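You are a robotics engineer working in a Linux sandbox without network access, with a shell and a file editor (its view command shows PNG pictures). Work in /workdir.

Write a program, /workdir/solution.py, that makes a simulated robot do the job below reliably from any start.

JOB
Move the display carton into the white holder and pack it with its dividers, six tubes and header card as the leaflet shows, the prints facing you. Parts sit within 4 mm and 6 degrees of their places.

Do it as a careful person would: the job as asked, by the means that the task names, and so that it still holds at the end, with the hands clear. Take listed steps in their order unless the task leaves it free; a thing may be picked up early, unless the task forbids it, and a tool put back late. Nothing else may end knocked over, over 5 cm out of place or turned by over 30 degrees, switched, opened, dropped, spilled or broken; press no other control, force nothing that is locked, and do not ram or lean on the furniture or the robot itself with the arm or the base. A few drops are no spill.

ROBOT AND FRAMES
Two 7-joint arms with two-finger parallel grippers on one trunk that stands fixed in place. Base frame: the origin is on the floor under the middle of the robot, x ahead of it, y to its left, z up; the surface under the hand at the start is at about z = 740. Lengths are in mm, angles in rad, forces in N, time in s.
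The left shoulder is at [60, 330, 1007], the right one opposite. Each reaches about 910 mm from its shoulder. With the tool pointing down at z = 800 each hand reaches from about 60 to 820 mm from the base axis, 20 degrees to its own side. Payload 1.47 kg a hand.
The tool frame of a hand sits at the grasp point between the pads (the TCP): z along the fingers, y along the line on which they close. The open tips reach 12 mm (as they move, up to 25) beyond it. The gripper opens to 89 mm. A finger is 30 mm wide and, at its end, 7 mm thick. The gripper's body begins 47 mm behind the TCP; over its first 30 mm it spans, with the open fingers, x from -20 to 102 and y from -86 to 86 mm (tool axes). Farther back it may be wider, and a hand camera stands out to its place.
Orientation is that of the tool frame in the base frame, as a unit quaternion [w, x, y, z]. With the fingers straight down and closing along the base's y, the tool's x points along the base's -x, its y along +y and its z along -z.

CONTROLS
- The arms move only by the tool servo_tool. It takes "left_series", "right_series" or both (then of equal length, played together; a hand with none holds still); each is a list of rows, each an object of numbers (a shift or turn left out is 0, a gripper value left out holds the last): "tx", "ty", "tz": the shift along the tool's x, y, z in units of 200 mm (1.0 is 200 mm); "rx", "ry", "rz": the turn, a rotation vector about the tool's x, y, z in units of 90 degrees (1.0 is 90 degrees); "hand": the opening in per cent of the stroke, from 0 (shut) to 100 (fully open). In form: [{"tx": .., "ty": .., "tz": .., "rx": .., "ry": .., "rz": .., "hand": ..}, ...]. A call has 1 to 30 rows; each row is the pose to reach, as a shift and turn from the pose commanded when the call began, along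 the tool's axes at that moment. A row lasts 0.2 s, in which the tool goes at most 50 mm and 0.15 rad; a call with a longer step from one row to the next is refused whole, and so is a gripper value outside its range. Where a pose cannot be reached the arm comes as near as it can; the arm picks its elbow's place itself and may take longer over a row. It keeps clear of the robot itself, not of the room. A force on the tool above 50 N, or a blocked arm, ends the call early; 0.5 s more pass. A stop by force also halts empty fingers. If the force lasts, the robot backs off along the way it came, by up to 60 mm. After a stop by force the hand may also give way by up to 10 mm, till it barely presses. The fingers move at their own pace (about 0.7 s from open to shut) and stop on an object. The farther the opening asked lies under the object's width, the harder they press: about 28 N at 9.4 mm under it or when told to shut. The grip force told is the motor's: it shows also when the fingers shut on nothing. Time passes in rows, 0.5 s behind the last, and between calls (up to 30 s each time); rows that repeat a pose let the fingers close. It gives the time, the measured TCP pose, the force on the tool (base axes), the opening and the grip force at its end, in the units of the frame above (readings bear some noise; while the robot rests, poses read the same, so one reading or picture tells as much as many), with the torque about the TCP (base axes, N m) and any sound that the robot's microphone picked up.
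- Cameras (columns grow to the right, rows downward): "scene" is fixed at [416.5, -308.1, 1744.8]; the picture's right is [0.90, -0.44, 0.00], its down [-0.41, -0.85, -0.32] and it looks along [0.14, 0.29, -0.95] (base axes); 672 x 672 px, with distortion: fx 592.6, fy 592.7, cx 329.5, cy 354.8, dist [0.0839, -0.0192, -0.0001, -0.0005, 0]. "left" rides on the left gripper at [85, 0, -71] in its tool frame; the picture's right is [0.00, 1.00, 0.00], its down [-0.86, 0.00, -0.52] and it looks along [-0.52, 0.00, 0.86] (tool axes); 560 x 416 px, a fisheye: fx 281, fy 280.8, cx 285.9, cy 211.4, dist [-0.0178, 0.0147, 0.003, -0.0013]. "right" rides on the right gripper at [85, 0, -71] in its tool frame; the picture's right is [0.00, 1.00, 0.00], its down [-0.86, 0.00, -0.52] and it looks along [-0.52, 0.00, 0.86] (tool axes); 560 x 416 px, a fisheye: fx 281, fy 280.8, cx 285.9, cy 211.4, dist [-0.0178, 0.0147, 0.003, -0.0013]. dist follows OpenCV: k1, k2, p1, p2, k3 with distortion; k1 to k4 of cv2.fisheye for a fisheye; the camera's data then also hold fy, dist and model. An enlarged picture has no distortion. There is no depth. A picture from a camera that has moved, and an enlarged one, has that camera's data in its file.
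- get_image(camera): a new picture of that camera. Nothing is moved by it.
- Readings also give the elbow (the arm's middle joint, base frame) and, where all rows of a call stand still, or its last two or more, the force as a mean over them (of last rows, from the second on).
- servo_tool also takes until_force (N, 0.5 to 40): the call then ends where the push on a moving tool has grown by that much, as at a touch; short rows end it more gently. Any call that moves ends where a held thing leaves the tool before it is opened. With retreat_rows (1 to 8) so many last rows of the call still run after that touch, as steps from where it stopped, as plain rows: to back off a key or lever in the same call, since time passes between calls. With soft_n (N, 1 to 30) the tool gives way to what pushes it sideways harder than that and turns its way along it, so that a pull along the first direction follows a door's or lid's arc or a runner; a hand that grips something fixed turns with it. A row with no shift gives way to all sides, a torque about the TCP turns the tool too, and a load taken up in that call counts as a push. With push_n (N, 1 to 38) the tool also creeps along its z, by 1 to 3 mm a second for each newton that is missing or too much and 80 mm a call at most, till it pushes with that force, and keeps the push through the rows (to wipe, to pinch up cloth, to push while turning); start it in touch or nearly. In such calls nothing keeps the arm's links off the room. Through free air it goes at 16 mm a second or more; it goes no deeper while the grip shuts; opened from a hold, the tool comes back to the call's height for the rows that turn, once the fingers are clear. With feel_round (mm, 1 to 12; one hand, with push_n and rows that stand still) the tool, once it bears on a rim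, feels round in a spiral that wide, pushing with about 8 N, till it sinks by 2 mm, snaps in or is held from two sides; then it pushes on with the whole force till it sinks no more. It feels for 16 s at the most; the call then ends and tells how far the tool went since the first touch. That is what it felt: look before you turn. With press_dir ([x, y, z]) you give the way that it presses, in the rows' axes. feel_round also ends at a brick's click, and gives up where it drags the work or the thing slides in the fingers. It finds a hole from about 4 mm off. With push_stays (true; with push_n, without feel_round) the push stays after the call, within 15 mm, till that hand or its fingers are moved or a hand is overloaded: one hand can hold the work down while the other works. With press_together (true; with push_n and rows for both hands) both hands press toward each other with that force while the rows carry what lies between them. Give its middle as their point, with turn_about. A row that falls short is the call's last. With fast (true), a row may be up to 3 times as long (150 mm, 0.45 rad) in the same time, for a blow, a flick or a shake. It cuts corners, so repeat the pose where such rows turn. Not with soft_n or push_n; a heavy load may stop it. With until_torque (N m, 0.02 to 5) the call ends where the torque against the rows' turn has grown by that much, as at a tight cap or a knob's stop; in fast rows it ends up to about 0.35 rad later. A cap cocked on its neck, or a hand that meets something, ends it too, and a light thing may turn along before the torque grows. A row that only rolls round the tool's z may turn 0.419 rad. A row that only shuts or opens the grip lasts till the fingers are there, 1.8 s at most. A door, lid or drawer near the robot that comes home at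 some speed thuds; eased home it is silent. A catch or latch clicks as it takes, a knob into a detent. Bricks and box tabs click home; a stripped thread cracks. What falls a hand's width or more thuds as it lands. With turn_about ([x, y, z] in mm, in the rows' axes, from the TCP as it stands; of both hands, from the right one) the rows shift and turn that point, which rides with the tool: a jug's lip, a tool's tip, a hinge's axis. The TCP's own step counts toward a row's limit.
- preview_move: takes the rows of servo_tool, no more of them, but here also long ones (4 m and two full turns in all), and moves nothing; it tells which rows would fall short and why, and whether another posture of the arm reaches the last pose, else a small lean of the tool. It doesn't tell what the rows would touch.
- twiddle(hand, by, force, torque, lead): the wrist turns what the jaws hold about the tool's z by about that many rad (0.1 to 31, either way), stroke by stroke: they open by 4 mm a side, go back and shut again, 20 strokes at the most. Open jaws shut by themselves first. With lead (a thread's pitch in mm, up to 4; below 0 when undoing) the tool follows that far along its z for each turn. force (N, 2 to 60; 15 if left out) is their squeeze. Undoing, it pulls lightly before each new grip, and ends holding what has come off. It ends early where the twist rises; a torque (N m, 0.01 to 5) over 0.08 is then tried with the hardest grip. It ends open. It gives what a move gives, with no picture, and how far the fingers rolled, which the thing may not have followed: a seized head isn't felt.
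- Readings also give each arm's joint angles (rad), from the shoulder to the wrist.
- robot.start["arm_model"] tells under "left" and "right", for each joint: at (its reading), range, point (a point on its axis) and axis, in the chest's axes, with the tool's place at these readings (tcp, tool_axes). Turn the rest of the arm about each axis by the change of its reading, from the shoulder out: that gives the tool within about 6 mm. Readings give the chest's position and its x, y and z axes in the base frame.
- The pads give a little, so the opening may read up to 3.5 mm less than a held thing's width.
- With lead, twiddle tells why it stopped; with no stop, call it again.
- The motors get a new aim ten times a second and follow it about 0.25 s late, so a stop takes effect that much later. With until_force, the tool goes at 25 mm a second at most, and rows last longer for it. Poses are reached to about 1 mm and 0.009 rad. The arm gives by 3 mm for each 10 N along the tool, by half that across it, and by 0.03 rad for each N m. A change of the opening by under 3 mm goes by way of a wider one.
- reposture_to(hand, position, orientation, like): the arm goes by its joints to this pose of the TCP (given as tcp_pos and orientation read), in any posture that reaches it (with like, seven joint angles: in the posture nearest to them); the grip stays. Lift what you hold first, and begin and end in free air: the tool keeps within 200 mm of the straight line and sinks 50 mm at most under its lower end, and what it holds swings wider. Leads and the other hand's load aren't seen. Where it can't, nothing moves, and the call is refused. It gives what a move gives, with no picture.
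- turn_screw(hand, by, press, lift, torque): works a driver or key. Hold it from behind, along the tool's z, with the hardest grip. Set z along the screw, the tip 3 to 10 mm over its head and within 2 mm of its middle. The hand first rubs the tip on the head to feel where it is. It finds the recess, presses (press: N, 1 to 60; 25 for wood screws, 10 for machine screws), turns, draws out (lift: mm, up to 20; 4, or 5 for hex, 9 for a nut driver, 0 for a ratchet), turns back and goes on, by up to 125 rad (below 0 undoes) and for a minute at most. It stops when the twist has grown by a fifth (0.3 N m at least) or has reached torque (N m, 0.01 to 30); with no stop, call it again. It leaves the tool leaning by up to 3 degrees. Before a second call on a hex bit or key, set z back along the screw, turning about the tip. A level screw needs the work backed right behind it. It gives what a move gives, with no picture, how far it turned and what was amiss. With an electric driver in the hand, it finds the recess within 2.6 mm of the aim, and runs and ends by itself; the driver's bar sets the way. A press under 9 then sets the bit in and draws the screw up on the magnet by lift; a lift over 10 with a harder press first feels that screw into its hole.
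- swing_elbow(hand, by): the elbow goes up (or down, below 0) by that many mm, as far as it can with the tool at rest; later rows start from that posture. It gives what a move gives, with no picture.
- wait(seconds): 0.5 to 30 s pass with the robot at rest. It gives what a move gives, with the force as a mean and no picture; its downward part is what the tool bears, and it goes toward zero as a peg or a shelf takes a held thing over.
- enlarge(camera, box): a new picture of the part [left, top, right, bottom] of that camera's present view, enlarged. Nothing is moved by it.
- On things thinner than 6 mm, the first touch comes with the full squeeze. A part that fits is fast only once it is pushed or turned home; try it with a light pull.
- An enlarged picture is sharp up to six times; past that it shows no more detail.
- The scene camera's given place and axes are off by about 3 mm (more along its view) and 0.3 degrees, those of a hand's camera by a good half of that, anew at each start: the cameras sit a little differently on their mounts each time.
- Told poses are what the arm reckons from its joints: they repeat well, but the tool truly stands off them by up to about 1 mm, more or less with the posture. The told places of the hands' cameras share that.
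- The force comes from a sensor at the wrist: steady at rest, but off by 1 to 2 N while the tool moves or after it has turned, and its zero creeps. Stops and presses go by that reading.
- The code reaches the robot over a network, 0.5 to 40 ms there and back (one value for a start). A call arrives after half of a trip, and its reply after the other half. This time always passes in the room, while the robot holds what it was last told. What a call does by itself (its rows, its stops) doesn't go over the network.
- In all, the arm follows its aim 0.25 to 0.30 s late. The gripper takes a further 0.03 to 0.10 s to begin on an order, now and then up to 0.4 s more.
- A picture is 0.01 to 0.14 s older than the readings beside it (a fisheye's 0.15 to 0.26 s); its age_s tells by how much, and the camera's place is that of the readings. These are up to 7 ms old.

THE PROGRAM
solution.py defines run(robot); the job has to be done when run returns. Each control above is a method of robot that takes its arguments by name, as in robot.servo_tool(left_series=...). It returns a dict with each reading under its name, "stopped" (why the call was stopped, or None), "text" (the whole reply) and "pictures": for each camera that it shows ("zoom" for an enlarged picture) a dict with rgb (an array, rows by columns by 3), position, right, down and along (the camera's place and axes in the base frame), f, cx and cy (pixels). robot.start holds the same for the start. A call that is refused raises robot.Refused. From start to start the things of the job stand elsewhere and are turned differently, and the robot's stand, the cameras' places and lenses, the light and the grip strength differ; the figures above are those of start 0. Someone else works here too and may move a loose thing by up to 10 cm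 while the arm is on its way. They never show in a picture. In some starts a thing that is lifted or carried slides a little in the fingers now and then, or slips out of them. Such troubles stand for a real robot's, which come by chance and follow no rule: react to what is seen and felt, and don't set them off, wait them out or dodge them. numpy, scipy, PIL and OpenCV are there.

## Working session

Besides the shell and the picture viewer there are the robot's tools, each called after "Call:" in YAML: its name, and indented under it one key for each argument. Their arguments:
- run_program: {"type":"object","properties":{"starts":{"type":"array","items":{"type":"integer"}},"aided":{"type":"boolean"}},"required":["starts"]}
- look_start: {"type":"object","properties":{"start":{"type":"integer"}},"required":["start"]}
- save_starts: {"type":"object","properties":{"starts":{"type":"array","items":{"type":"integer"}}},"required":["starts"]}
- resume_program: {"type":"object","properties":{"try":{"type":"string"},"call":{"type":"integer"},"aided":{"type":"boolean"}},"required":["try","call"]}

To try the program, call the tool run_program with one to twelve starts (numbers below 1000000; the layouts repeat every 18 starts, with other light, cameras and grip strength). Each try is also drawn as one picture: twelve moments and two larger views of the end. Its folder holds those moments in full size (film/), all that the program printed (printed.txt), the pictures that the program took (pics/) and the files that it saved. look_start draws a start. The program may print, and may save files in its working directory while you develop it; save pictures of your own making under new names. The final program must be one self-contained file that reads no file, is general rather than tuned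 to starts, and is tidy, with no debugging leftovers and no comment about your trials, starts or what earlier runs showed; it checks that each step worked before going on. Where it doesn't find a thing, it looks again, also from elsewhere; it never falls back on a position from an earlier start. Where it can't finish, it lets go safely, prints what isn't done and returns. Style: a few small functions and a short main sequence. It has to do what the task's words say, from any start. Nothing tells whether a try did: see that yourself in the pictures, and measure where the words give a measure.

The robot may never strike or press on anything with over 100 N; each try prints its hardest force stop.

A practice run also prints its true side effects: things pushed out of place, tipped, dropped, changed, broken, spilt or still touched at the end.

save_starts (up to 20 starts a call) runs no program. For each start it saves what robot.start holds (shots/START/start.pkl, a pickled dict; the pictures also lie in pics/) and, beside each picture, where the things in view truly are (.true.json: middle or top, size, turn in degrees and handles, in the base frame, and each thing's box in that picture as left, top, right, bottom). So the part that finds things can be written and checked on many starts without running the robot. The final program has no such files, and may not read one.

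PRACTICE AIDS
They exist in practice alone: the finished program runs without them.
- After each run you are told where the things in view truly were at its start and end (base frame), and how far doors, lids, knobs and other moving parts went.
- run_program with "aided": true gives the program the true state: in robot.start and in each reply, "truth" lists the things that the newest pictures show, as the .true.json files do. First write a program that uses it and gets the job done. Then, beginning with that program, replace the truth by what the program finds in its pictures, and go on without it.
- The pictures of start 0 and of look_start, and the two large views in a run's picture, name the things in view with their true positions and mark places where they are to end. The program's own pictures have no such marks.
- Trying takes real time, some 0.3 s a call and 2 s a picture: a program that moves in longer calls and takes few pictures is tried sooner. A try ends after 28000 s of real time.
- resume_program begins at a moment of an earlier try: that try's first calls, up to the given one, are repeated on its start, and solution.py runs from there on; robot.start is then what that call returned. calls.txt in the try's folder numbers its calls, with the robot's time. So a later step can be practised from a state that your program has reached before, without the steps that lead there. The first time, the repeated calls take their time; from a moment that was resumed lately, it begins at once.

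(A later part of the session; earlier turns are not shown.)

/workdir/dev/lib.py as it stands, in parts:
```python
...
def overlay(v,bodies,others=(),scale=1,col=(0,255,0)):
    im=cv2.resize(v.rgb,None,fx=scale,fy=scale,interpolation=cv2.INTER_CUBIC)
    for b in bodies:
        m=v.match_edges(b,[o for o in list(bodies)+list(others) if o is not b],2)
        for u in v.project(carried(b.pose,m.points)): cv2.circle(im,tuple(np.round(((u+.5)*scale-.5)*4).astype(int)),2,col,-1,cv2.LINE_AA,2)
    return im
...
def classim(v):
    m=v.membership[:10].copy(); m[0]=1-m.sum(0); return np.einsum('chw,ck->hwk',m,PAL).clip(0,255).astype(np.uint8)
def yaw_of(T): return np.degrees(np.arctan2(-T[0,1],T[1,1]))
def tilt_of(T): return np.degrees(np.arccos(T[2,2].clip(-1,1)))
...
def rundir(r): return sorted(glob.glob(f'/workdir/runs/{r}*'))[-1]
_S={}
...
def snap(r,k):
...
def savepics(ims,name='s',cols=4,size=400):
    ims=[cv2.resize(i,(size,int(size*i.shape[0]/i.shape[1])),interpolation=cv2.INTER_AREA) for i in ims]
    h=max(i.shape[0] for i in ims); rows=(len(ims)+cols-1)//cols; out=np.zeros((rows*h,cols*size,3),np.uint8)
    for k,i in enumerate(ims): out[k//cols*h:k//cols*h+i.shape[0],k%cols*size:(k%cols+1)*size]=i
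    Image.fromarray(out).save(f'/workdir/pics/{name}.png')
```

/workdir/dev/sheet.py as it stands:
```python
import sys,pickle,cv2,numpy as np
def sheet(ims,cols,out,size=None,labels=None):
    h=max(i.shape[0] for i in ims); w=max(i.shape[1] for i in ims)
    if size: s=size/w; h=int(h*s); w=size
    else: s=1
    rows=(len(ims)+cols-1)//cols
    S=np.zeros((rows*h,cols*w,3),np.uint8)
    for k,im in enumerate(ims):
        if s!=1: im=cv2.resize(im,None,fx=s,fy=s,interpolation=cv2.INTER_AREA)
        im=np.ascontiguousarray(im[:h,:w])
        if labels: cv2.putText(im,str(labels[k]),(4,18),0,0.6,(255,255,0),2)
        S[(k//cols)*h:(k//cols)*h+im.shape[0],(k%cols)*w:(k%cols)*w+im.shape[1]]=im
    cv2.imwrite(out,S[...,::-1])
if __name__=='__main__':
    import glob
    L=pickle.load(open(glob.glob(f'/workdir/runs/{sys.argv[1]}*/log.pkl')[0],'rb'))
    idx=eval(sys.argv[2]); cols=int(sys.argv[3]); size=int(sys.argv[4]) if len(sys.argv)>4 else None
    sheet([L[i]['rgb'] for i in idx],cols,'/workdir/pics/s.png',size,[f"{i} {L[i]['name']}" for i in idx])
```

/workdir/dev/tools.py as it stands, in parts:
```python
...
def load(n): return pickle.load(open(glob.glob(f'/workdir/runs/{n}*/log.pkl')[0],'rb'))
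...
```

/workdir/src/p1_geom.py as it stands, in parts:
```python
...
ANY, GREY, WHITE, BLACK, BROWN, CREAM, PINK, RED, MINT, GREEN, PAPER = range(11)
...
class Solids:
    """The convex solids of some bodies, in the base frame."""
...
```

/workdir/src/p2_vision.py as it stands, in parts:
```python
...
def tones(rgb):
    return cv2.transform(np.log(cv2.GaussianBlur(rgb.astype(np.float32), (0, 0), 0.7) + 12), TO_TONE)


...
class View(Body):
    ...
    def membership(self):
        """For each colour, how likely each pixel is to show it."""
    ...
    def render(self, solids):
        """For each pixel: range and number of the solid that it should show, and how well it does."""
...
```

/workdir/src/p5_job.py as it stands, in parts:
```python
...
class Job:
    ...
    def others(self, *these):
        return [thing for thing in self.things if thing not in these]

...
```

```bash
cd /workdir/dev; cat > fin.py <<'E'
import sys,glob,pickle,numpy as np
np.set_printoptions(precision=1,suppress=True,linewidth=200)
for d in sorted(glob.glob(f'/workdir/runs/{sys.argv[1]}*')):
    C=pickle.load(open(d+'/calls.pkl','rb')); T={}
    tr=[c[2]['truth'] for c in C if c[0] in('get_image','enlarge') and c[2].get('truth')][-4:]
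    for t in sum(tr,[]): T[t['name'],tuple(np.round(np.array(t['centre'])/10))]=t
    car=[t for t in T.values() if 'carton' in t['name']][0]; h=[t for t in T.values() if 'header' in t['name']][0]
    print(d.split('_')[-1],np.array(car['centre']),car['yaw'],'header',np.array(h['centre'])-car['centre'],h['yaw'],h['tilt'],'tubes',[ (round(t['centre'][0]-car['centre'][0],1),round(t['centre'][1]-car['centre'][1],1),t['tilt']) for t in T.values() if 'tube' in t['name']])
E
python fin.py 019; grep -nE "" ../runs/019_start178/dbg.txt | sed -n '38,85p' | sed 's/  */ /g' | cut -c1-190
```

```text
start162 [ 608. -150.  779.] -90.0 header [43.  0. 55.] -90.0 1 tubes [(-22.0, 49.0, 0), (19.0, 50.0, 0), (18.0, 1.0, 0), (-22.0, 0.0, 0), (19.0, -49.0, 0), (-22.0, -49.0, 0)]
start164 [ 608. -149.  779.] -90.0 header [43. -1. 55.] -90.0 1 tubes [(18.0, 49.0, 0), (-23.0, 49.0, 0), (19.0, 0.0, 0), (-23.0, -2.0, 0), (19.0, -49.0, 0), (-22.0, -49.0, 0)]
start166 [607. -50. 779.] -90.0 header [43.  1. 55.] -90.0 1 tubes [(-22.0, 50.0, 0), (19.0, 50.0, 0), (19.0, 1.0, 0), (-23.0, 0.0, 0), (19.0, -49.0, 0), (-23.0, -49.0, 0)]
start168 [608.   0. 779.] -90.0 header [43.  0. 55.] -90.0 0 tubes [(19.0, 49.0, 0), (-22.0, 49.0, 0), (19.0, 0.0, 0), (-22.0, 0.0, 0), (-22.0, -49.0, 0), (19.0, -49.0, 0)]
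start170 [ 608. -150.  779.] -90.0 header [42.  1. 55.] -90.0 0 tubes [(19.0, 49.0, 0), (-22.0, 49.0, 0), (18.0, -1.0, 0), (-22.0, 0.0, 0), (19.0, -49.0, 0), (-22.0, -49.0, 0)]
start171 [608.   0. 779.] -90.0 header [42. -1. 55.] -90.0 0 tubes [(-22.0, 49.0, 0), (18.0, 48.0, 0), (-22.0, -1.0, 0), (18.0, 0.0, 0), (-22.0, -49.0, 0), (19.0, -49.0, 0)]
start173 [608. -99. 779.] -90.0 header [41. -1. 55.] -90.0 0 tubes [(18.0, 49.0, 0), (-22.0, 48.0, 0), (-23.0, 0.0, 0), (18.0, 0.0, 0), (-22.0, -49.0, 0), (18.0, -50.0, 0)]
start174 [ 608. -150.  779.] -90.0 header [44.  0. 55.] -90.0 1 tubes [(18.0, 49.0, 0), (-22.0, 48.0, 0), (19.0, 0.0, 0), (-22.0, 0.0, 0), (19.0, -49.0, 0), (-22.0, -49.0, 0)]
start175 [ 608. -150.  779.] -90.0 header [44.  1. 55.] -90.0 1 tubes [(-23.0, 50.0, 0), (18.0, 50.0, 0), (18.0, 1.0, 0), (-22.0, 1.0, 0), (-22.0, -49.0, 0), (20.0, -48.0, 0)]
start176 [657.   1. 779.] -90.0 header [43. -1. 55.] -90.0 0 tubes [(19.0, 49.0, 0), (-22.0, 48.0, 0), (-22.0, 0.0, 0), (19.0, 0.0, 0), (-23.0, -49.0, 0), (18.0, -49.0, 0)]
start178 [ 608. -100.  779.] -90.0 header [41.  1. 55.] -90.0 1 tubes [(-22.0, 49.0, 0), (18.0, 49.0, 0), (-22.0, 0.0, 0), (18.0, 0.0, 0), (19.0, -49.0, 0), (-24.0, -50.0, 0)]
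start179 [ 608. -100.  779.] -90.0 header [40.  0. 55.] -90.0 2 tubes [(19.0, 50.0, 0), (-22.0, 49.0, 0), (19.0, 1.0, 0), (-22.0, 1.0, 0), (19.0, -48.0, 0), (-22.0, -48.0, 0)]
38:[23 56s] PLAN 0->None R green tube c19 w10 [ 658.8 -129.8 745.4] y26.6 t0.0 -> [362.4 20.9 740.4] y135.0 t0.0 lean 0/0 cpu 11
39:[24 88s] route right [1095, 934]
40:[29 92s] see#32 green tube ok [1.39] [ 658.9 -129. 745.4] y29.8 t0.0 moved 0.8/3.2 ERR[ 0.9 1. -0.6] y-0.2 t0.0
41:[35 102s] grasp right gap 10.3 extra 0.1 F [0.1, -0.2, 0.4]
42:[36 105s] route right [934, 989, 984, 929]
43:[42 110s] see#33 green tube ok [1.46] [363.4 19.6 817. ] y135.1 t0.8 moved 1.7/0.6 ERR[1. 0.3 0. ] y0.1 t-0.2
44:[49 124s] see#34 green tube ok [1.46] [363.6 21.8 740.4] y135.2 t0.0 moved 1.4/0.2 ERR[0.5 0.8 0.4] y0.2 t0.0
45:[49 124s] PLAN 0->0 L carton c20 w10 [471.4 255.5 740. ] y4.8 t0.0 lean 12/12 cpu 2
46:[49 124s] route right [928, 1095]
47:[53 134s] route left [1094, 905, 875]
48:[58 141s] see#35 carton ok [1.69, 1.27] [470.5 254.7 740. ] y5.0 t0.0 moved 1.2/0.2 ERR[ 0.5 -0.3 -0. ] y-0.0 t0.0
49:[61 143s] misfit 0 94.80
50:[64 150s] grasp left gap 10.1 extra -0.2 F [0.1, -0.3, 0.0]
51:[65 152s] route left [877, 932, 937, 882]
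52:[72 160s] see#36 carton FAIL [0.87, 0.87, 1.07, 0.92, 1.06, 0.91] [617.4 -97.9 813.5] y-0.2 t43.8 moved 23.1/44.0 ERR[-12.3 -1.3 15.3] y-0.2 t38.8
53:[75 168s] see#37 carton ok [0.88, 0.87, 1.01, 1.25, 1.19, 1.26] [611.6 -92.3 788.6] y179.5 t5.9 moved 35.2/179.0 ERR[1.3 1.3 0.5] y-179.5 t-0.1
54:[75 168s] route left [883, 938, 981, 974, 912]
55:[82 186s] see#38 carton ok [1.23, 1.72] [608.1 -97.5 822.1] y179.5 t1.6 moved 2.0/179.4 ERR[1. 1.4 0.1] y0.5 t-0.4
56:[82 186s] MISHAP out of reach
57:[82 186s] PUT AWAY
58:[82 186s] route left [914, 976, 973, 962, 907]
59:[91 198s] see#39 carton ok [1.61, 1.22] [429.9 262.7 816.4] y89.8 t1.3 moved 2.1/1.2 ERR[-0.6 0.2 0.3] y-0.2 t0.3
60:[95 211s] LET GO
61:[96 213s] SURVEY
62:[96 213s] route left [979, 1173]
63:[98 218s] route right [1094, 1173]
64:[105 223s] route right [1172, 1095]
65:[106 226s] route left [1173, 1095]
66:[113 231s] see#40 carton ok [1.68, 1.48] [432.1 265.4 740.9] y89.8 t0.0 moved 4.4/0.2 ERR[0.1 0.4 0.9] y-0.2 t0.0
67:[113 231s] PLAN 0->0 L carton c20 w10 [432.1 265.4 740.9] y89.8 t0.0 lean 12/12 cpu 1
68:[114 240s] route left [1095, 905, 876]
69:[119 246s] see#41 carton ok [1.54, 1.28] [431.9 264.7 740.9] y89.7 t0.0 moved 0.7/0.0 ERR[-0.1 -0.3 0.9] y-0.3 t0.0
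70:[122 249s] misfit 0 100.95
71:[125 255s] grasp left gap 9.6 extra -0.0 F [-0.2, 0.0, 0.5]
72:[126 258s] route left [878, 933, 937, 882]
73:[134 266s] see#42 carton ok [1.69, 1.26] [609. -97.5 820.4] y0.3 t0.4 moved 2.0/0.5 ERR[0.8 1.3 0.4] y0.3 t0.4
74:[136 270s] stopped: stopped in row 4 (left hand): the held thing left the tool; the commanded pose is now the measured one
75:[136 270s] slide {'step': 2.5, 'touch': 8} off [-0.4 0.3 71.8] 0.2 F [-0.6 0.5 -0.2] gap 0
76:[140 272s] see#43 carton FAIL [0.71, 0.67, 1.02, 1.06, 0.98, 1.02] [ 623.7 -109.7 779.6] y-179.9 t59.0 moved 59.7/179.7 ERR[-12.6 -9.8 17.6] y-179.9 t59.0
77:[140 272s] MISHAP the carton slipped out
78:[140 272s] LET GO
79:[142 283s] SURVEY
80:[142 283s] route left [957, 1173]
81:[145 288s] route right [1094, 1173]
82:[152 293s] route right [1172, 1095]
83:[153 296s] route left [1173, 1095]
84:[160 302s] see#44 carton FAIL [1.05, 1.06] [ 623.8 -110.1 779.6] y0.3 t59.0 moved 0.4/179.9 ERR[-12.5 -10.3 17.6] y0.3 t59.0
85:[160 302s] see#45 carton ok [1.44, 1.68, 1.17, 1.19] [608.8 -98.9 746. ] y0.1 t0.2 moved 968.0/0.2 ERR[ 0.9 1.1 -0. ] y0.1 t0.2
```

```bash
cd /workdir/dev; awk -F'[[ ]' '$2>=268 && $2<=345' ../runs/019_start166/dbg.txt | grep -v route | sed 's/  */ /g' | cut -c1-200; echo; awk -F'[[ ]' '$2>=330 && $2<=460' ../runs/019_start176/dbg.txt | grep -v route | sed 's/  */ /g' | cut -c1-200
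```

```text
[268 476s] see#59 green tube ok [1.42] [585. -49.5 824.9] y-0.3 t0.7 moved 0.7/0.4 ERR[-0.6 0. -0.1] y-0.3 t0.7
[275 490s] see#60 green tube ok [1.42] [584.3 -49.4 748.8] y-0.2 t0.4 moved 0.5/0.0 ERR[ 0. 0.3 -0.2] y-0.2 t0.4
[275 490s] misfit 8 0.14
[275 490s] PLAN 9->9 R+ pink tube c310 w38 [ 574.4 -169. 755.1] y-48.7 t81.5 lean 15/0 cpu 1
[283 503s] see#61 pink tube ok [1.31] [ 574.6 -168.8 755.1] y-48.6 t81.5 moved 0.4/0.1 ERR[-0.2 -0.1 -0.2] y0.4 t0.5
[286 506s] misfit 9 31.26
[289 513s] grasp right gap 38.5 extra 10.0 F [0.2, 0.0, 0.0]
[290 516s] MISHAP no way to pass the pink tube on
[290 516s] PUT AWAY
[293 518s] see#62 pink tube ok [1.38] [ 574. -168.8 830.7] y-48.7 t81.4 moved 1.1/1.7 ERR[-0.7 -0. -0.5] y0.3 t0.4
[297 530s] LET GO
[298 533s] SURVEY
[316 552s] see#63 pink tube ok [1.45] [ 574.4 -168.6 755. ] y-48.1 t81.5 moved 0.6/0.5 ERR[-1.1 0.5 0.8] y-0.1 t0.5
[316 552s] PLAN 9->9 R+ pink tube c309 w38 [ 574.4 -168.6 755. ] y-48.1 t81.5 lean 15/0 cpu 2
[323 572s] see#64 pink tube ok [1.33] [ 574.5 -168.9 755. ] y-47.9 t81.5 moved 0.3/0.2 ERR[-0.8 0.4 0.8] y0.1 t0.5
[326 574s] misfit 9 31.16
[329 581s] grasp right gap 38.5 extra 10.2 F [0.2, -0.2, 0.3]
[341 599s] see#65 pink tube ok [1.36] [400.3 82.9 793.3] y88.7 t37.1 moved 0.6/1.8 ERR[ 0.3 0.5 -0.6] y-0.3 t0.1
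[344 606s] grasp left gap 10.5 extra 0.5 F [-0.3, -0.4, 0.0]

[335 606s] see#63 pink tube ok [1.18, 1.19, 1.1] [ 491.6 -213.7 756. ] y50.3 t97.5 moved 2.0/0.2 ERR[-1.7 -1.7 -0.7] y-0.7 t-0.5
[338 611s] low [('short divider', 0.44, 387)] []
[338 611s] misfit 9 70.74
[341 618s] grasp right gap 31.2 extra 10.3 F [0.1, 0.3, -0.1]
[343 622s] sound: thud
[344 623s] stopped: stopped (right hand): the held thing left the tool; the commanded pose is now the measured one
[344 623s] MISHAP stopped (right hand): the held thing left the tool; the commanded pose is now the measured one
[344 623s] LET GO
[346 626s] SURVEY
[363 643s] low [('pink tube', 0.1, 11946)] GONE ['pink tube']
[363 643s] see#64 pink tube ok [1.47, 1.46] [ 519.4 -259.1 756. ] y16.3 t97.5 moved 875.0/98.5 ERR[-0.7 0.6 -0.7] y0.3 t-0.5
[363 643s] PLAN 9->9 R+ pink tube c291 w31 [ 519.4 -259.1 756. ] y16.3 t97.5 lean 12/10 cpu 4
[369 667s] see#65 pink tube ok [1.21, 1.18, 1.19] [ 519.5 -260.8 756. ] y16.0 t97.5 moved 1.4/0.3 ERR[-0.7 -0.9 -0.7] y-0.0 t-0.5
[372 672s] misfit 9 72.83
[375 680s] grasp right gap 30.8 extra 10.5 F [0.0, -0.1, -0.1]
[387 696s] see#66 pink tube FAIL [0.54, 0.66, 0.65] [345.5 -52.1 852.7] y-128.4 t77.6 moved 22.0/35.5 ERR[-18.3 -15.3 3.4] y-26.4 t17.6
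[390 708s] MISHAP no way to pass the pink tube on
[390 708s] PUT AWAY
[390 708s] LET GO
[391 717s] slide {'step': 5, 'touch': 4} off [ 0.3 -0.3 38. ] 0.4 F [-0.1 0.8 -0.3] gap 30.4
[393 721s] SURVEY
[413 742s] low [('pink tube', 0.06, 7931)] GONE ['pink tube']
[413 742s] see#67 pink tube ok [1.42, 1.44] [388.6 -44.1 756. ] y80.3 t97.5 moved 796.3/119.5 ERR[-0.6 0.6 -0.7] y0.3 t-0.5
[413 742s] PLAN 9->9 L+ pink tube c280 w31 [388.6 -44.1 756. ] y80.3 t97.5 lean 8/0 cpu 5
[419 769s] see#68 pink tube ok [1.01, 1.01, 1.03] [389.1 -44. 756. ] y80.1 t97.5 moved 0.8/0.2 ERR[ 0.2 0.7 -0.7] y0.1 t-0.5
[422 775s] misfit 9 62.36
[425 782s] grasp left gap 31.2 extra 10.2 F [-0.1, 0.1, 0.0]
[437 797s] see#69 pink tube ok [1.16, 0.68, 0.69] [399.3 43.9 827.6] y-89.8 t52.9 moved 0.9/0.7 ERR[ 0.1 -0.2 0.2] y0.2 t-0.1
[440 808s] grasp right gap 10.4 extra 0.4 F [-0.2, 0.2, 0.5]
[450 825s] REFUSED reposture_to it found no way there; nothing moved {'position': array([ 627.5, -51.1, 1105.5]), 'like': array([ 0.5, 0.6, 0. , 0.9, 0. , 1.6, -1.1])}
[450 825s] MISHAP it found no way there; nothing moved
[459 838s] see#70 pink tube ok [1.41] [631.5 -47.9 825. ] y179.6 t1.0 moved 1.2/0.8 ERR[-0.5 0.3 0. ] y-0.4 t-0.0
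```

```bash
cd /workdir/dev; export OMP_NUM_THREADS=1 OPENBLAS_NUM_THREADS=1; cat ov.py; cat > t42.py <<'E'
exec(open('lib.py').read())
ims=[]
for r,k in eval(sys.argv[1]):
    job,b,V,s=snap(r,k)
    c=[t for t in s['truth'] if b.name.split()[-1] in t['name']]; t=min(c,key=lambda t:norm(t['centre']-b.middle))
    print(r,k,'before',b.middle,round(yaw_of(b.pose)),round(tilt_of(b.pose)),'truth',t['centre'],t['yaw'],t['tilt'])
    for v in V[:2]: ims+=[overlay(v,[b],job.others(b)),classim(v)]
savepics(ims,cols=4,size=380)
E
python t42.py "[('019_start176',66),('019_start173',68),('019_start178',36)]"
```

```text
exec(open('/workdir/dev/lib.py').read())
def crop(v,b,others,size=400,pose_=None):
    px=v.project(np.vstack(Solids([b]).corners)); c=(px.min(0)+px.max(0))/2; h=max(np.ptp(px,axis=0).max()*0.75,30); sc=max(1,int(size/(2*h))+1)
    im=overlay(v,[b],others,sc); im=cv2.copyMakeBorder(im,2000,2000,2000,2000,cv2.BORDER_CONSTANT)
    x,y,h=int(c[0]*sc)+2000,int(c[1]*sc)+2000,min(int(h*sc),1900); x,y=np.clip(x,h,im.shape[1]-h),np.clip(y,h,im.shape[0]-h)
    return im[y-h:y+h,x-h:x+h]
if 'ov.py' in sys.argv[0]:
    ims=[]
    for k in eval(sys.argv[2]):
        job,b,V,s=snap(sys.argv[1],k); b.pose=s['after']
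        for v in V[:int(sys.argv[5]) if len(sys.argv)>5 else 9]: ims.append(crop(v,b,job.others(b)))
    savepics(ims,cols=int(sys.argv[3]),size=int(sys.argv[4]))
019_start176 66 before [400.97   3.29 863.92] -102 53 truth [400.0, 8.0, 862.0] 168.0 60
019_start173 68 before [399.56   3.57 862.53] 96 54 truth [399.0, 6.0, 862.0] 6.0 58
019_start178 36 before [608.12 -98.73 855.73] 0 0 truth [607.0, -94.0, 822.0] -90.0 5
```

View /workdir/pics/s.png

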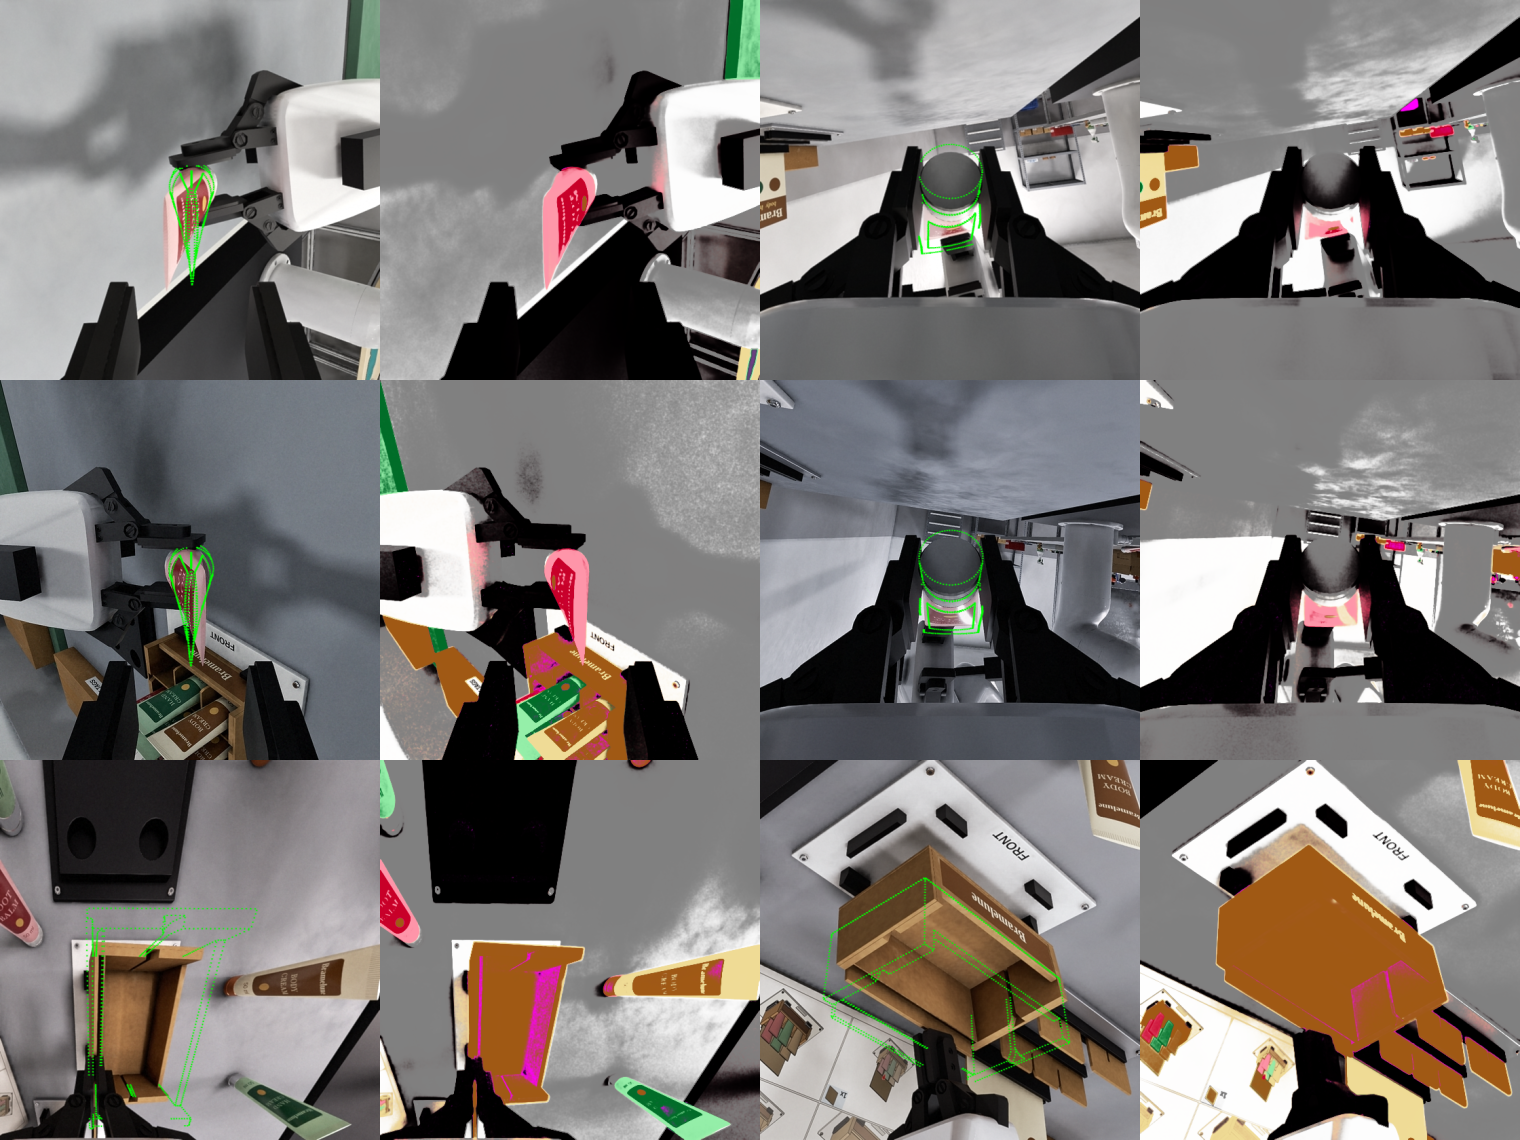

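```bash
cd /workdir/dev; export OMP_NUM_THREADS=1 OPENBLAS_NUM_THREADS=1; cat > t43.py <<'E'
exec(open('lib.py').read())
A=[]
for r in ['019_start162','019_start170','019_start173','019_start178','019_start174','019_start179']:
    snap(r,0); sn=_S[rundir(r)]
    for k in range(33,46,2):
        job,b,V,s=snap(r,k); b.pose=s['after']
        for v in V[:2]:
            if v.bend is not None: continue
            th=[t for t in job.things if t.name=='carton' or 'divider' in t.name]
            so=Solids(th+job.others(*th)+v.robot_bodies); depth,solid,_=v.render(so); t=tones(v.rgb)-v.grey
            mask=cv2.erode(((solid>=0)&(solid<so.firsts[len(th)])&(depth>0)).astype(np.uint8),np.ones((9,9)))>0
            x=np.c_[t[mask],v.membership[BROWN][mask]][::40]; A.append(x)
    del _S[rundir(r)]
A=np.vstack(A); print(len(A),A[:,3].mean())
for lo in np.arange(-2.4,0.4,0.3):
    m=(A[:,0]>lo)&(A[:,0]<=lo+.3)
    if m.sum()>20: print(round(lo,1),m.sum(),np.percentile(A[m,1],[5,50,95]),np.percentile(A[m,2],[5,50,95]),A[m,3].mean().round(2))
E
python t43.py; for r in 93 99; do grep -E "see#.*short|FORCED|MISHAP|SURVEY" ../runs/014_start$r/dbg.txt | sed 's/  */ /g' | cut -c1-175 | sed -n '5,32p'; echo; done
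```

```text
60512 0.8715012
-2.4 3182 [0.04 0.18 0.43] [-0.27 -0.12 -0.02] 0.1
-2.1 4142 [0.15 0.38 0.55] [-0.46 -0.25 -0.1 ] 0.42
-1.8 4081 [0.34 0.44 0.57] [-0.64 -0.47 -0.28] 0.76
-1.5 5132 [0.31 0.38 0.51] [-0.69 -0.54 -0.43] 0.92
-1.2 9390 [0.3  0.34 0.42] [-0.62 -0.52 -0.43] 0.99
-0.9 12355 [0.28 0.32 0.4 ] [-0.54 -0.48 -0.41] 0.99
-0.6 14013 [0.26 0.29 0.32] [-0.49 -0.45 -0.39] 0.99
-0.3 7295 [0.21 0.27 0.3 ] [-0.46 -0.41 -0.36] 0.97
-0.0 625 [-0.    0.19  0.26] [-0.42 -0.36  0.  ] 0.53
0.3 128 [-0.01  0.    0.1 ] [-0.17 -0.03 -0.02] 0.0
[87 184s] see#38 short divider ok [1.59] [651.8 126. 745.7] y-0.0 t0.4 moved 2.2/1.2 ERR[ 3.8 1.8 -0.3] y-0.0 t0.4
[96 197s] FORCED DROP short divider 0.53
[98 200s] MISHAP practice drop
[100 204s] SURVEY
[118 224s] see#39 short divider ok [1.58] [650.7 215.3 746.4] y0.0 t0.4 moved 0.3/0.5 ERR[ 2.7 -0.8 0.4] y0.0 t0.4
[118 224s] see#40 short divider FAIL [0.41, 1.58, 1.64, 1.51, 1.62, 1.21, 1.22] [ 843. -824.1 812.3] y108.9 t27.1 moved 1434.6/114.2 ERR[ 239.2 -881.7 69.6] y62.9 t27.1
[118 224s] see#41 short divider ok [0.41, 0.36, 0.36, 0.4, 0.57, 1.46, 1.58] [603. 45.7 740.4] y-134.0 t0.2 moved 955.9/134.0 ERR[ 2. -1.2 0.4] y0.0 t0.2
[125 262s] see#42 short divider ok [1.86] [603. 46.2 740.4] y-134.0 t0.2 moved 0.4/0.0 ERR[ 2. -0.8 0.4] y0.0 t0.2
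[138 278s] see#43 short divider ok [1.81] [607.2 -78. 825. ] y-90.7 t0.7 moved 1.8/0.5 ERR[ 2.1 -0.8 0. ] y-0.7 t0.7
[145 291s] see#44 short divider ok [1.39] [608.2 -76.8 749.3] y-90.2 t0.2 moved 0.6/0.1 ERR[ 2.1 -0.8 0.3] y-0.2 t0.2
[151 299s] see#45 short divider ok [1.56] [647.9 210. 746.4] y-0.1 t0.4 moved 6.0/0.1 ERR[-0.1 -6.2 0.4] y-0.1 t0.4
[164 317s] see#46 short divider ok [1.78] [ 601. -126.7 825.1] y89.3 t0.5 moved 7.5/0.5 ERR[ 1.8 -0.6 0.1] y0.3 t0.5
[168 320s] see#47 short divider ok [1.78] [ 608.1 -124.9 825.5] y89.8 t0.5 moved 0.3/0.1 ERR[ 1.9 -0.8 0.5] y-0.2 t0.5
[174 332s] see#48 short divider ok [1.77] [ 607.7 -125.2 824.1] y89.8 t0.2 moved 0.6/0.1 ERR[ 1.8 -0.2 0.1] y-0.2 t0.2
[180 344s] see#49 short divider ok [1.79] [ 605.8 -125.1 824.4] y89.9 t0.4 moved 0.4/0.1 ERR[ 2. -0.1 0.4] y-0.1 t-0.6
[186 356s] see#50 short divider ok [1.78] [ 606.4 -124.7 825. ] y89.9 t0.2 moved 0.8/0.1 ERR[ 2.4 -0.7 -0. ] y-0.1 t0.2
[192 365s] see#51 short divider ok [1.79] [ 602.4 -125.6 825.6] y89.6 t1.1 moved 0.6/1.4 ERR[ 1.8 -0.7 0.5] y-0.4 t0.1
[196 368s] see#52 short divider ok [1.78] [ 609.7 -125.6 825.7] y89.6 t0.5 moved 0.7/0.2 ERR[ 2.5 -0.7 -0.3] y-0.4 t0.5
[199 377s] MISHAP the short divider does not go in
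[205 383s] see#53 short divider ok [1.18, 1.69, 1.61] [653.5 108.1 833.6] y-0.1 t19.9 moved 12.4/20.2 ERR[ 1.4 -2.8 2.2] y-0.1 t-0.1
[209 389s] see#54 short divider ok [1.73] [651.5 123.2 823.8] y0.1 t0.4 moved 2.3/0.2 ERR[ 0.3 -3.9 2.8] y0.1 t0.4
[215 399s] see#55 short divider ok [1.73] [650.6 123.4 821. ] y-0.4 t0.7 moved 0.4/0.1 ERR[ 0.8 -3.8 2. ] y-0.4 t-0.3
[221 410s] see#56 short divider ok [1.69] [650.7 124.5 821.1] y-0.0 t0.7 moved 0.7/0.1 ERR[ 0.7 -3.8 2.1] y-0.0 t-0.3
[227 421s] see#57 short divider ok [1.61] [650.9 121.6 821.5] y-0.1 t0.6 moved 0.5/0.3 ERR[ 0.9 -3.6 2.5] y-0.1 t0.6
[233 432s] see#58 short divider ok [1.73] [649.9 125.5 821.7] y-0.2 t0.1 moved 0.4/0.6 ERR[ 0.9 -4.5 2.7] y-0.2 t0.1
[237 434s] see#59 short divider ok [1.67] [651.3 120.7 821.5] y0.3 t0.5 moved 0.7/0.3 ERR[ 1.3 -3.5 2.5] y-0.7 t-0.5
[240 444s] MISHAP the short divider does not go in
[243 451s] SURVEY

[64 146s] MISHAP stopped in row 9 (left hand): the held thing left the tool; the commanded pose is now the measured one
[66 149s] SURVEY
[123 260s] FORCED DROP long divider 0.53
[125 262s] MISHAP practice drop
[127 266s] SURVEY
[199 395s] see#46 short divider ok [1.62] [646.8 223.9 746.1] y0.1 t0.1 moved 1.6/0.5 ERR[-1.1 -0.1 0.1] y0.1 t0.1
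[208 410s] FORCED DROP short divider 1.0
[210 412s] MISHAP practice drop
[212 416s] SURVEY
[230 434s] see#47 short divider ok [1.59] [648.1 317.1 746.1] y-0.0 t0.1 moved 0.9/0.7 ERR[0.1 1.1 0.1] y-0.0 t0.1
[230 434s] see#48 short divider ok [0.44, 1.05, 0.97, 0.91, 1.15, 1.25, 1.33] [558.2 -64.4 781.4] y17.7 t87.6 moved 958.3/114.8 ERR[-21.8 -89.6 -16.6] y-72.3 t69.6
[237 469s] see#49 short divider ok [1.72] [647.9 318.5 746.1] y0.0 t0.1 moved 1.5/0.0 ERR[-0. 2.5 0.1] y0.0 t0.1
[250 485s] see#50 short divider ok [1.65] [604.8 26.6 831.6] y-90.5 t1.8 moved 2.7/2.1 ERR[0.4 2. 0.5] y-0.5 t1.8
[254 488s] see#51 short divider ok [1.75] [605.2 23.3 831.5] y-90.1 t2.2 moved 0.3/2.0 ERR[-0.6 1.1 0.5] y-0.1 t0.2
[258 491s] see#52 short divider ok [1.72] [606.1 24.2 831.8] y-90.1 t0.5 moved 0.2/0.1 ERR[-0. 1.4 0.8] y-0.1 t0.5
[262 494s] see#53 short divider ok [1.63] [607. 25.5 831.5] y-90.2 t1.2 moved 0.7/1.5 ERR[0.6 1.2 0.5] y-0.2 t1.2
[263 496s] MISHAP the short divider is not steady in the hand
[269 502s] see#54 short divider ok [1.77] [644.8 224.7 823.5] y-179.3 t2.2 moved 2.2/2.2 ERR[-0.4 -0.7 1.5] y-0.3 t0.2
[274 517s] SURVEY
[291 536s] see#55 short divider ok [1.59] [648.3 225.1 746.1] y179.7 t0.1 moved 0.5/0.2 ERR[0.3 0.1 0.1] y-0.3 t0.1
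[291 536s] see#56 short divider FAIL [1.33, 1.32] [558.2 -64.6 781.4] y18.4 t87.6 moved 0.0/0.7 ERR[-21.8 -88.6 -16.6] y-72.6 t69.6
[291 536s] see#57 short divider ok [0.35, 1.11, 1.1, 1.13, 1.11, 1.11, 1.15] [608.1 63.8 750.2] y45.7 t90.0 moved 937.7/98.7 ERR[-12.7 21.6 -48.8] y-45.3 t72.0
[291 536s] MISHAP no way to get at the short divider
[291 536s] SURVEY
[307 582s] see#58 short divider ok [1.61] [648.3 225.1 746.1] y179.6 t0.1 moved 0.1/0.1 ERR[0.3 0.1 0.1] y-0.4 t0.1
[307 582s] see#59 short divider FAIL [1.09, 1.06] [608.2 63.4 750.2] y45.5 t90.0 moved 0.3/0.2 ERR[-12.6 21.3 -48.8] y-45.5 t72.0
[307 582s] see#60 short divider ok [0.31, 1.13, 1.14, 1.21, 1.23, 1.09, 1.1] [635.8 39.1 743.4] y145.7 t85.5 moved 949.9/148.7 ERR[ 11.8 27.3 -53.7] y54.7 t67.5
[307 582s] MISHAP no way to get at the short divider
```

```bash
cd /workdir/dev; awk -F'[[ ]' '$2>=145 && $2<=330' ../runs/014_start93/dbg.txt | grep -v route | sed 's/  */ /g' | cut -c1-165 | head -70
```

```text
[145 291s] see#44 short divider ok [1.39] [608.2 -76.8 749.3] y-90.2 t0.2 moved 0.6/0.1 ERR[ 2.1 -0.8 0.3] y-0.2 t0.2
[145 291s] misfit 2 0.15
[145 291s] PLAN 3->3 L short divider c115 w3 [650.7 215.3 746.4] y0.0 t0.4 lean 8/8 cpu 1
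[151 299s] see#45 short divider ok [1.56] [647.9 210. 746.4] y-0.1 t0.4 moved 6.0/0.1 ERR[-0.1 -6.2 0.4] y-0.1 t0.4
[154 301s] misfit 3 84.35
[157 308s] grasp left gap 2.8 extra 0.1 F [0.1, -0.5, 0.2]
[164 317s] see#46 short divider ok [1.78] [ 601. -126.7 825.1] y89.3 t0.5 moved 7.5/0.5 ERR[ 1.8 -0.6 0.1] y0.3 t0.5
[168 320s] see#47 short divider ok [1.78] [ 608.1 -124.9 825.5] y89.8 t0.5 moved 0.3/0.1 ERR[ 1.9 -0.8 0.5] y-0.2 t0.5
[170 328s] slide {'step': 2.5, 'touch': 8} off [ 0.4 -0.3 10.6] 0.4 F [-0.4 0.2 1.7] gap 2.8
[174 332s] see#48 short divider ok [1.77] [ 607.7 -125.2 824.1] y89.8 t0.2 moved 0.6/0.1 ERR[ 1.8 -0.2 0.1] y-0.2 t0.2
[176 340s] slide {'step': 2.5, 'touch': 8} off [-0.1 0.1 10.6] 0.2 F [0. 0.7 1.8] gap 2.8
[180 344s] see#49 short divider ok [1.79] [ 605.8 -125.1 824.4] y89.9 t0.4 moved 0.4/0.1 ERR[ 2. -0.1 0.4] y-0.1 t-0.6
[182 352s] slide {'step': 2.5, 'touch': 8} off [ 0.3 -0.7 10.9] 0.4 F [-0.1 0.5 1.1] gap 2.8
[186 356s] see#50 short divider ok [1.78] [ 606.4 -124.7 825. ] y89.9 t0.2 moved 0.8/0.1 ERR[ 2.4 -0.7 -0. ] y-0.1 t0.2
[188 362s] slide {'step': 2.5, 'touch': 8} off [-0.3 0.4 36.7] 0.4 F [-0.3 0.1 0.8] gap 2.8
[192 365s] see#51 short divider ok [1.79] [ 602.4 -125.6 825.6] y89.6 t1.1 moved 0.6/1.4 ERR[ 1.8 -0.7 0.5] y-0.4 t0.1
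[196 368s] see#52 short divider ok [1.78] [ 609.7 -125.6 825.7] y89.6 t0.5 moved 0.7/0.2 ERR[ 2.5 -0.7 -0.3] y-0.4 t0.5
[198 375s] slide {'step': 2.5, 'touch': 8} off [-0.7 -0.2 28.1] 0.5 F [-0.5 -0.1 1. ] gap 2.8
[199 377s] MISHAP the short divider does not go in
[199 377s] PUT AWAY
[205 383s] see#53 short divider ok [1.18, 1.69, 1.61] [653.5 108.1 833.6] y-0.1 t19.9 moved 12.4/20.2 ERR[ 1.4 -2.8 2.2] y-0.1 t-0.1
[209 389s] see#54 short divider ok [1.73] [651.5 123.2 823.8] y0.1 t0.4 moved 2.3/0.2 ERR[ 0.3 -3.9 2.8] y0.1 t0.4
[211 396s] slide {'step': 2.5, 'touch': 8} off [ 0.8 -0.1 18.1] 0.4 F [ 0.2 -0.1 0.5] gap 2.8
[215 399s] see#55 short divider ok [1.73] [650.6 123.4 821. ] y-0.4 t0.7 moved 0.4/0.1 ERR[ 0.8 -3.8 2. ] y-0.4 t-0.3
[217 407s] slide {'step': 2.5, 'touch': 8} off [-0.3 -0.1 17.9] 0.5 F [ 0.2 -0.1 0.4] gap 2.8
[221 410s] see#56 short divider ok [1.69] [650.7 124.5 821.1] y-0.0 t0.7 moved 0.7/0.1 ERR[ 0.7 -3.8 2.1] y-0.0 t-0.3
[223 418s] slide {'step': 2.5, 'touch': 8} off [-0. 0.1 17.6] 0.2 F [ 0.1 -0.3 0.5] gap 2.8
[227 421s] see#57 short divider ok [1.61] [650.9 121.6 821.5] y-0.1 t0.6 moved 0.5/0.3 ERR[ 0.9 -3.6 2.5] y-0.1 t0.6
[229 428s] slide {'step': 2.5, 'touch': 8} off [ 0.3 0.1 17.4] 0.3 F [0.1 0.2 0.3] gap 2.8
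[233 432s] see#58 short divider ok [1.73] [649.9 125.5 821.7] y-0.2 t0.1 moved 0.4/0.6 ERR[ 0.9 -4.5 2.7] y-0.2 t0.1
[237 434s] see#59 short divider ok [1.67] [651.3 120.7 821.5] y0.3 t0.5 moved 0.7/0.3 ERR[ 1.3 -3.5 2.5] y-0.7 t-0.5
[239 442s] slide {'step': 2.5, 'touch': 8} off [-0.1 -0.4 17.6] 0.3 F [ 0. -0.1 0.9] gap 2.8
[240 444s] MISHAP the short divider does not go in
[240 444s] LET GO
[241 447s] slide {'step': 5, 'touch': 4} off [-0.6 0.4 76.1] 0.2 F [0. 0.1 0.6] gap 2.8
[243 451s] SURVEY
[263 472s] low [('short divider', 0.0, 6873)] GONE ['short divider']
[263 472s] see#60 short divider ok [0.38, 1.56] [650.8 122.7 745.7] y-0.1 t0.4 moved 997.3/0.4 ERR[ 2.8 -0.5 -0.3] y-0.1 t0.4
[263 472s] PLAN 3->3 L short divider c116 w3 [650.8 122.7 745.7] y-0.1 t0.4 lean 8/8 cpu 1
[270 486s] see#61 short divider ok [1.62] [648.7 120.7 745.7] y0.1 t0.4 moved 2.9/0.2 ERR[ 0.7 -2.5 -0.3] y0.1 t0.4
[273 488s] misfit 3 62.11
[276 494s] grasp left gap 2.8 extra 0.5 F [-0.4, 0.1, 0.7]
[283 503s] see#62 short divider ok [1.73] [ 611.5 -126.3 826.8] y-90.9 t0.8 moved 5.8/0.8 ERR[ 2.5 -1. -0.2] y0.1 t0.8
[287 506s] see#63 short divider ok [1.76] [ 607.4 -124.6 826.5] y-91.0 t0.3 moved 0.5/0.1 ERR[ 2.3 -0.6 0.5] y0.0 t0.3
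[289 513s] slide {'step': 2.5, 'touch': 8} off [ 0.1 -0.3 37.9] 0.3 F [-0.1 0.6 1. ] gap 2.8
[293 516s] see#64 short divider ok [1.8] [ 606.5 -124. 824.6] y-91.5 t0.3 moved 0.4/0.2 ERR[ 2.4 -0.1 0.6] y-0.5 t-0.7
[295 522s] slide {'step': 2.5, 'touch': 8} off [ 0.3 -0.2 37.9] 0.6 F [-0.2 0.6 1.5] gap 2.8
[299 524s] see#65 short divider ok [1.76] [ 608.2 -123.2 824.8] y-91.0 t0.3 moved 0.2/0.2 ERR[ 2.2 -0.1 -0.2] y0.0 t0.3
[301 531s] slide {'step': 2.5, 'touch': 8} off [-0.1 0.2 37.8] 0.4 F [-0.2 0.5 1.8] gap 2.8
[305 533s] see#66 short divider ok [1.77] [ 605.1 -123.5 824.4] y-90.5 t0.2 moved 0.7/0.1 ERR[ 2.2 -0.4 0.4] y-0.5 t0.2
[309 536s] see#67 short divider ok [1.79] [ 610. -122.9 824.7] y-90.1 t0.4 moved 0.2/0.2 ERR[ 2.1 -0.7 -0.3] y-0.1 t0.4
[311 543s] slide {'step': 2.5, 'touch': 8} off [ 0.1 0.1 37.9] 0.6 F [-0.1 0.1 1.5] gap 2.8
[315 545s] see#68 short divider ok [1.72] [ 609.1 -124.1 825.3] y-90.5 t0.1 moved 1.2/0.3 ERR[ 1.2 -1.2 1.3] y-0.5 t0.1
[317 552s] slide {'step': 2.5, 'touch': 8} off [-0.4 -0. 38.9] 0.5 F [ 0.5 -0.3 1.3] gap 2.8
[318 553s] MISHAP the short divider does not go in
[318 553s] PUT AWAY
[324 559s] see#69 short divider ok [1.57] [654.1 118.5 823. ] y179.9 t0.7 moved 4.8/0.6 ERR[ 0.8 -3.6 2. ] y-0.1 t0.7
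[328 562s] see#70 short divider ok [1.64] [651.8 123.3 821.5] y179.9 t0.4 moved 0.2/0.1 ERR[ 0.7 -2.9 1.5] y-0.1 t-0.6
[330 570s] slide {'step': 2.5, 'touch': 8} off [ 0.6 0.1 16.8] 0.4 F [0.1 0.1 0.4] gap 2.8
```

```bash
cd /workdir/dev; export OMP_NUM_THREADS=1 OPENBLAS_NUM_THREADS=1; cat > t44.py <<'E'
exec(open('lib.py').read())
ims=[]
for r,k in eval(sys.argv[1]):
    job,b,V,s=snap(r,k); b.pose=s['after']
    print(k,[(t['name'][:5],t['centre'],t['yaw'],t['tilt']) for t in s['truth'] if 'tube' not in t['name'] and 'leaf' not in t['name']])
    print('  ',[(o.name[:5],o.middle,round(yaw_of(o.pose),1)) for o in job.things if o.name in('carton','long divider','short divider')])
    for v in V[:2]: ims+=[v.rgb]
savepics(ims,cols=2,size=700)
E
python t44.py "[('014_start93',49),('014_start93',65)]"
```

```text
49 [('displ', [606.0, -100.0, 779.0], -90.0, 0), ('long ', [603.0, -100.0, 773.0], -90.0, 0), ('short', [604.0, -125.0, 848.0], 0.0, 1), ('short', [604.0, -76.0, 773.0], 0.0, 0), ('heade', [753.0, 170.0, 831.0], -90.0, 1)]
   [('carto', array([ 607.68, -100.68,  779.33]), np.float64(-0.1)), ('long ', array([ 606.23, -100.79,  773.33]), np.float64(-0.3)), ('short', array([605.77, -76.79, 773.29]), np.float64(-90.2)), ('short', array([ 605.97, -125.13,  848.43]), np.float64(89.9))]
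65 [('displ', [618.0, -100.0, 788.0], -91.0, 11), ('long ', [617.0, -99.0, 781.0], -91.0, 11), ('short', [606.0, -123.0, 849.0], 179.0, 0), ('short', [618.0, -75.0, 781.0], 0.0, 11), ('heade', [753.0, 170.0, 831.0], -90.0, 1)]
   [('carto', array([609.49, -99.64, 779.33]), np.float64(-0.8)), ('long ', array([608.04, -99.73, 773.33]), np.float64(-1.0)), ('short', array([607.88, -75.72, 773.29]), np.float64(-90.9)), ('short', array([ 608.15, -123.08,  848.82]), np.float64(-91.0))]
```

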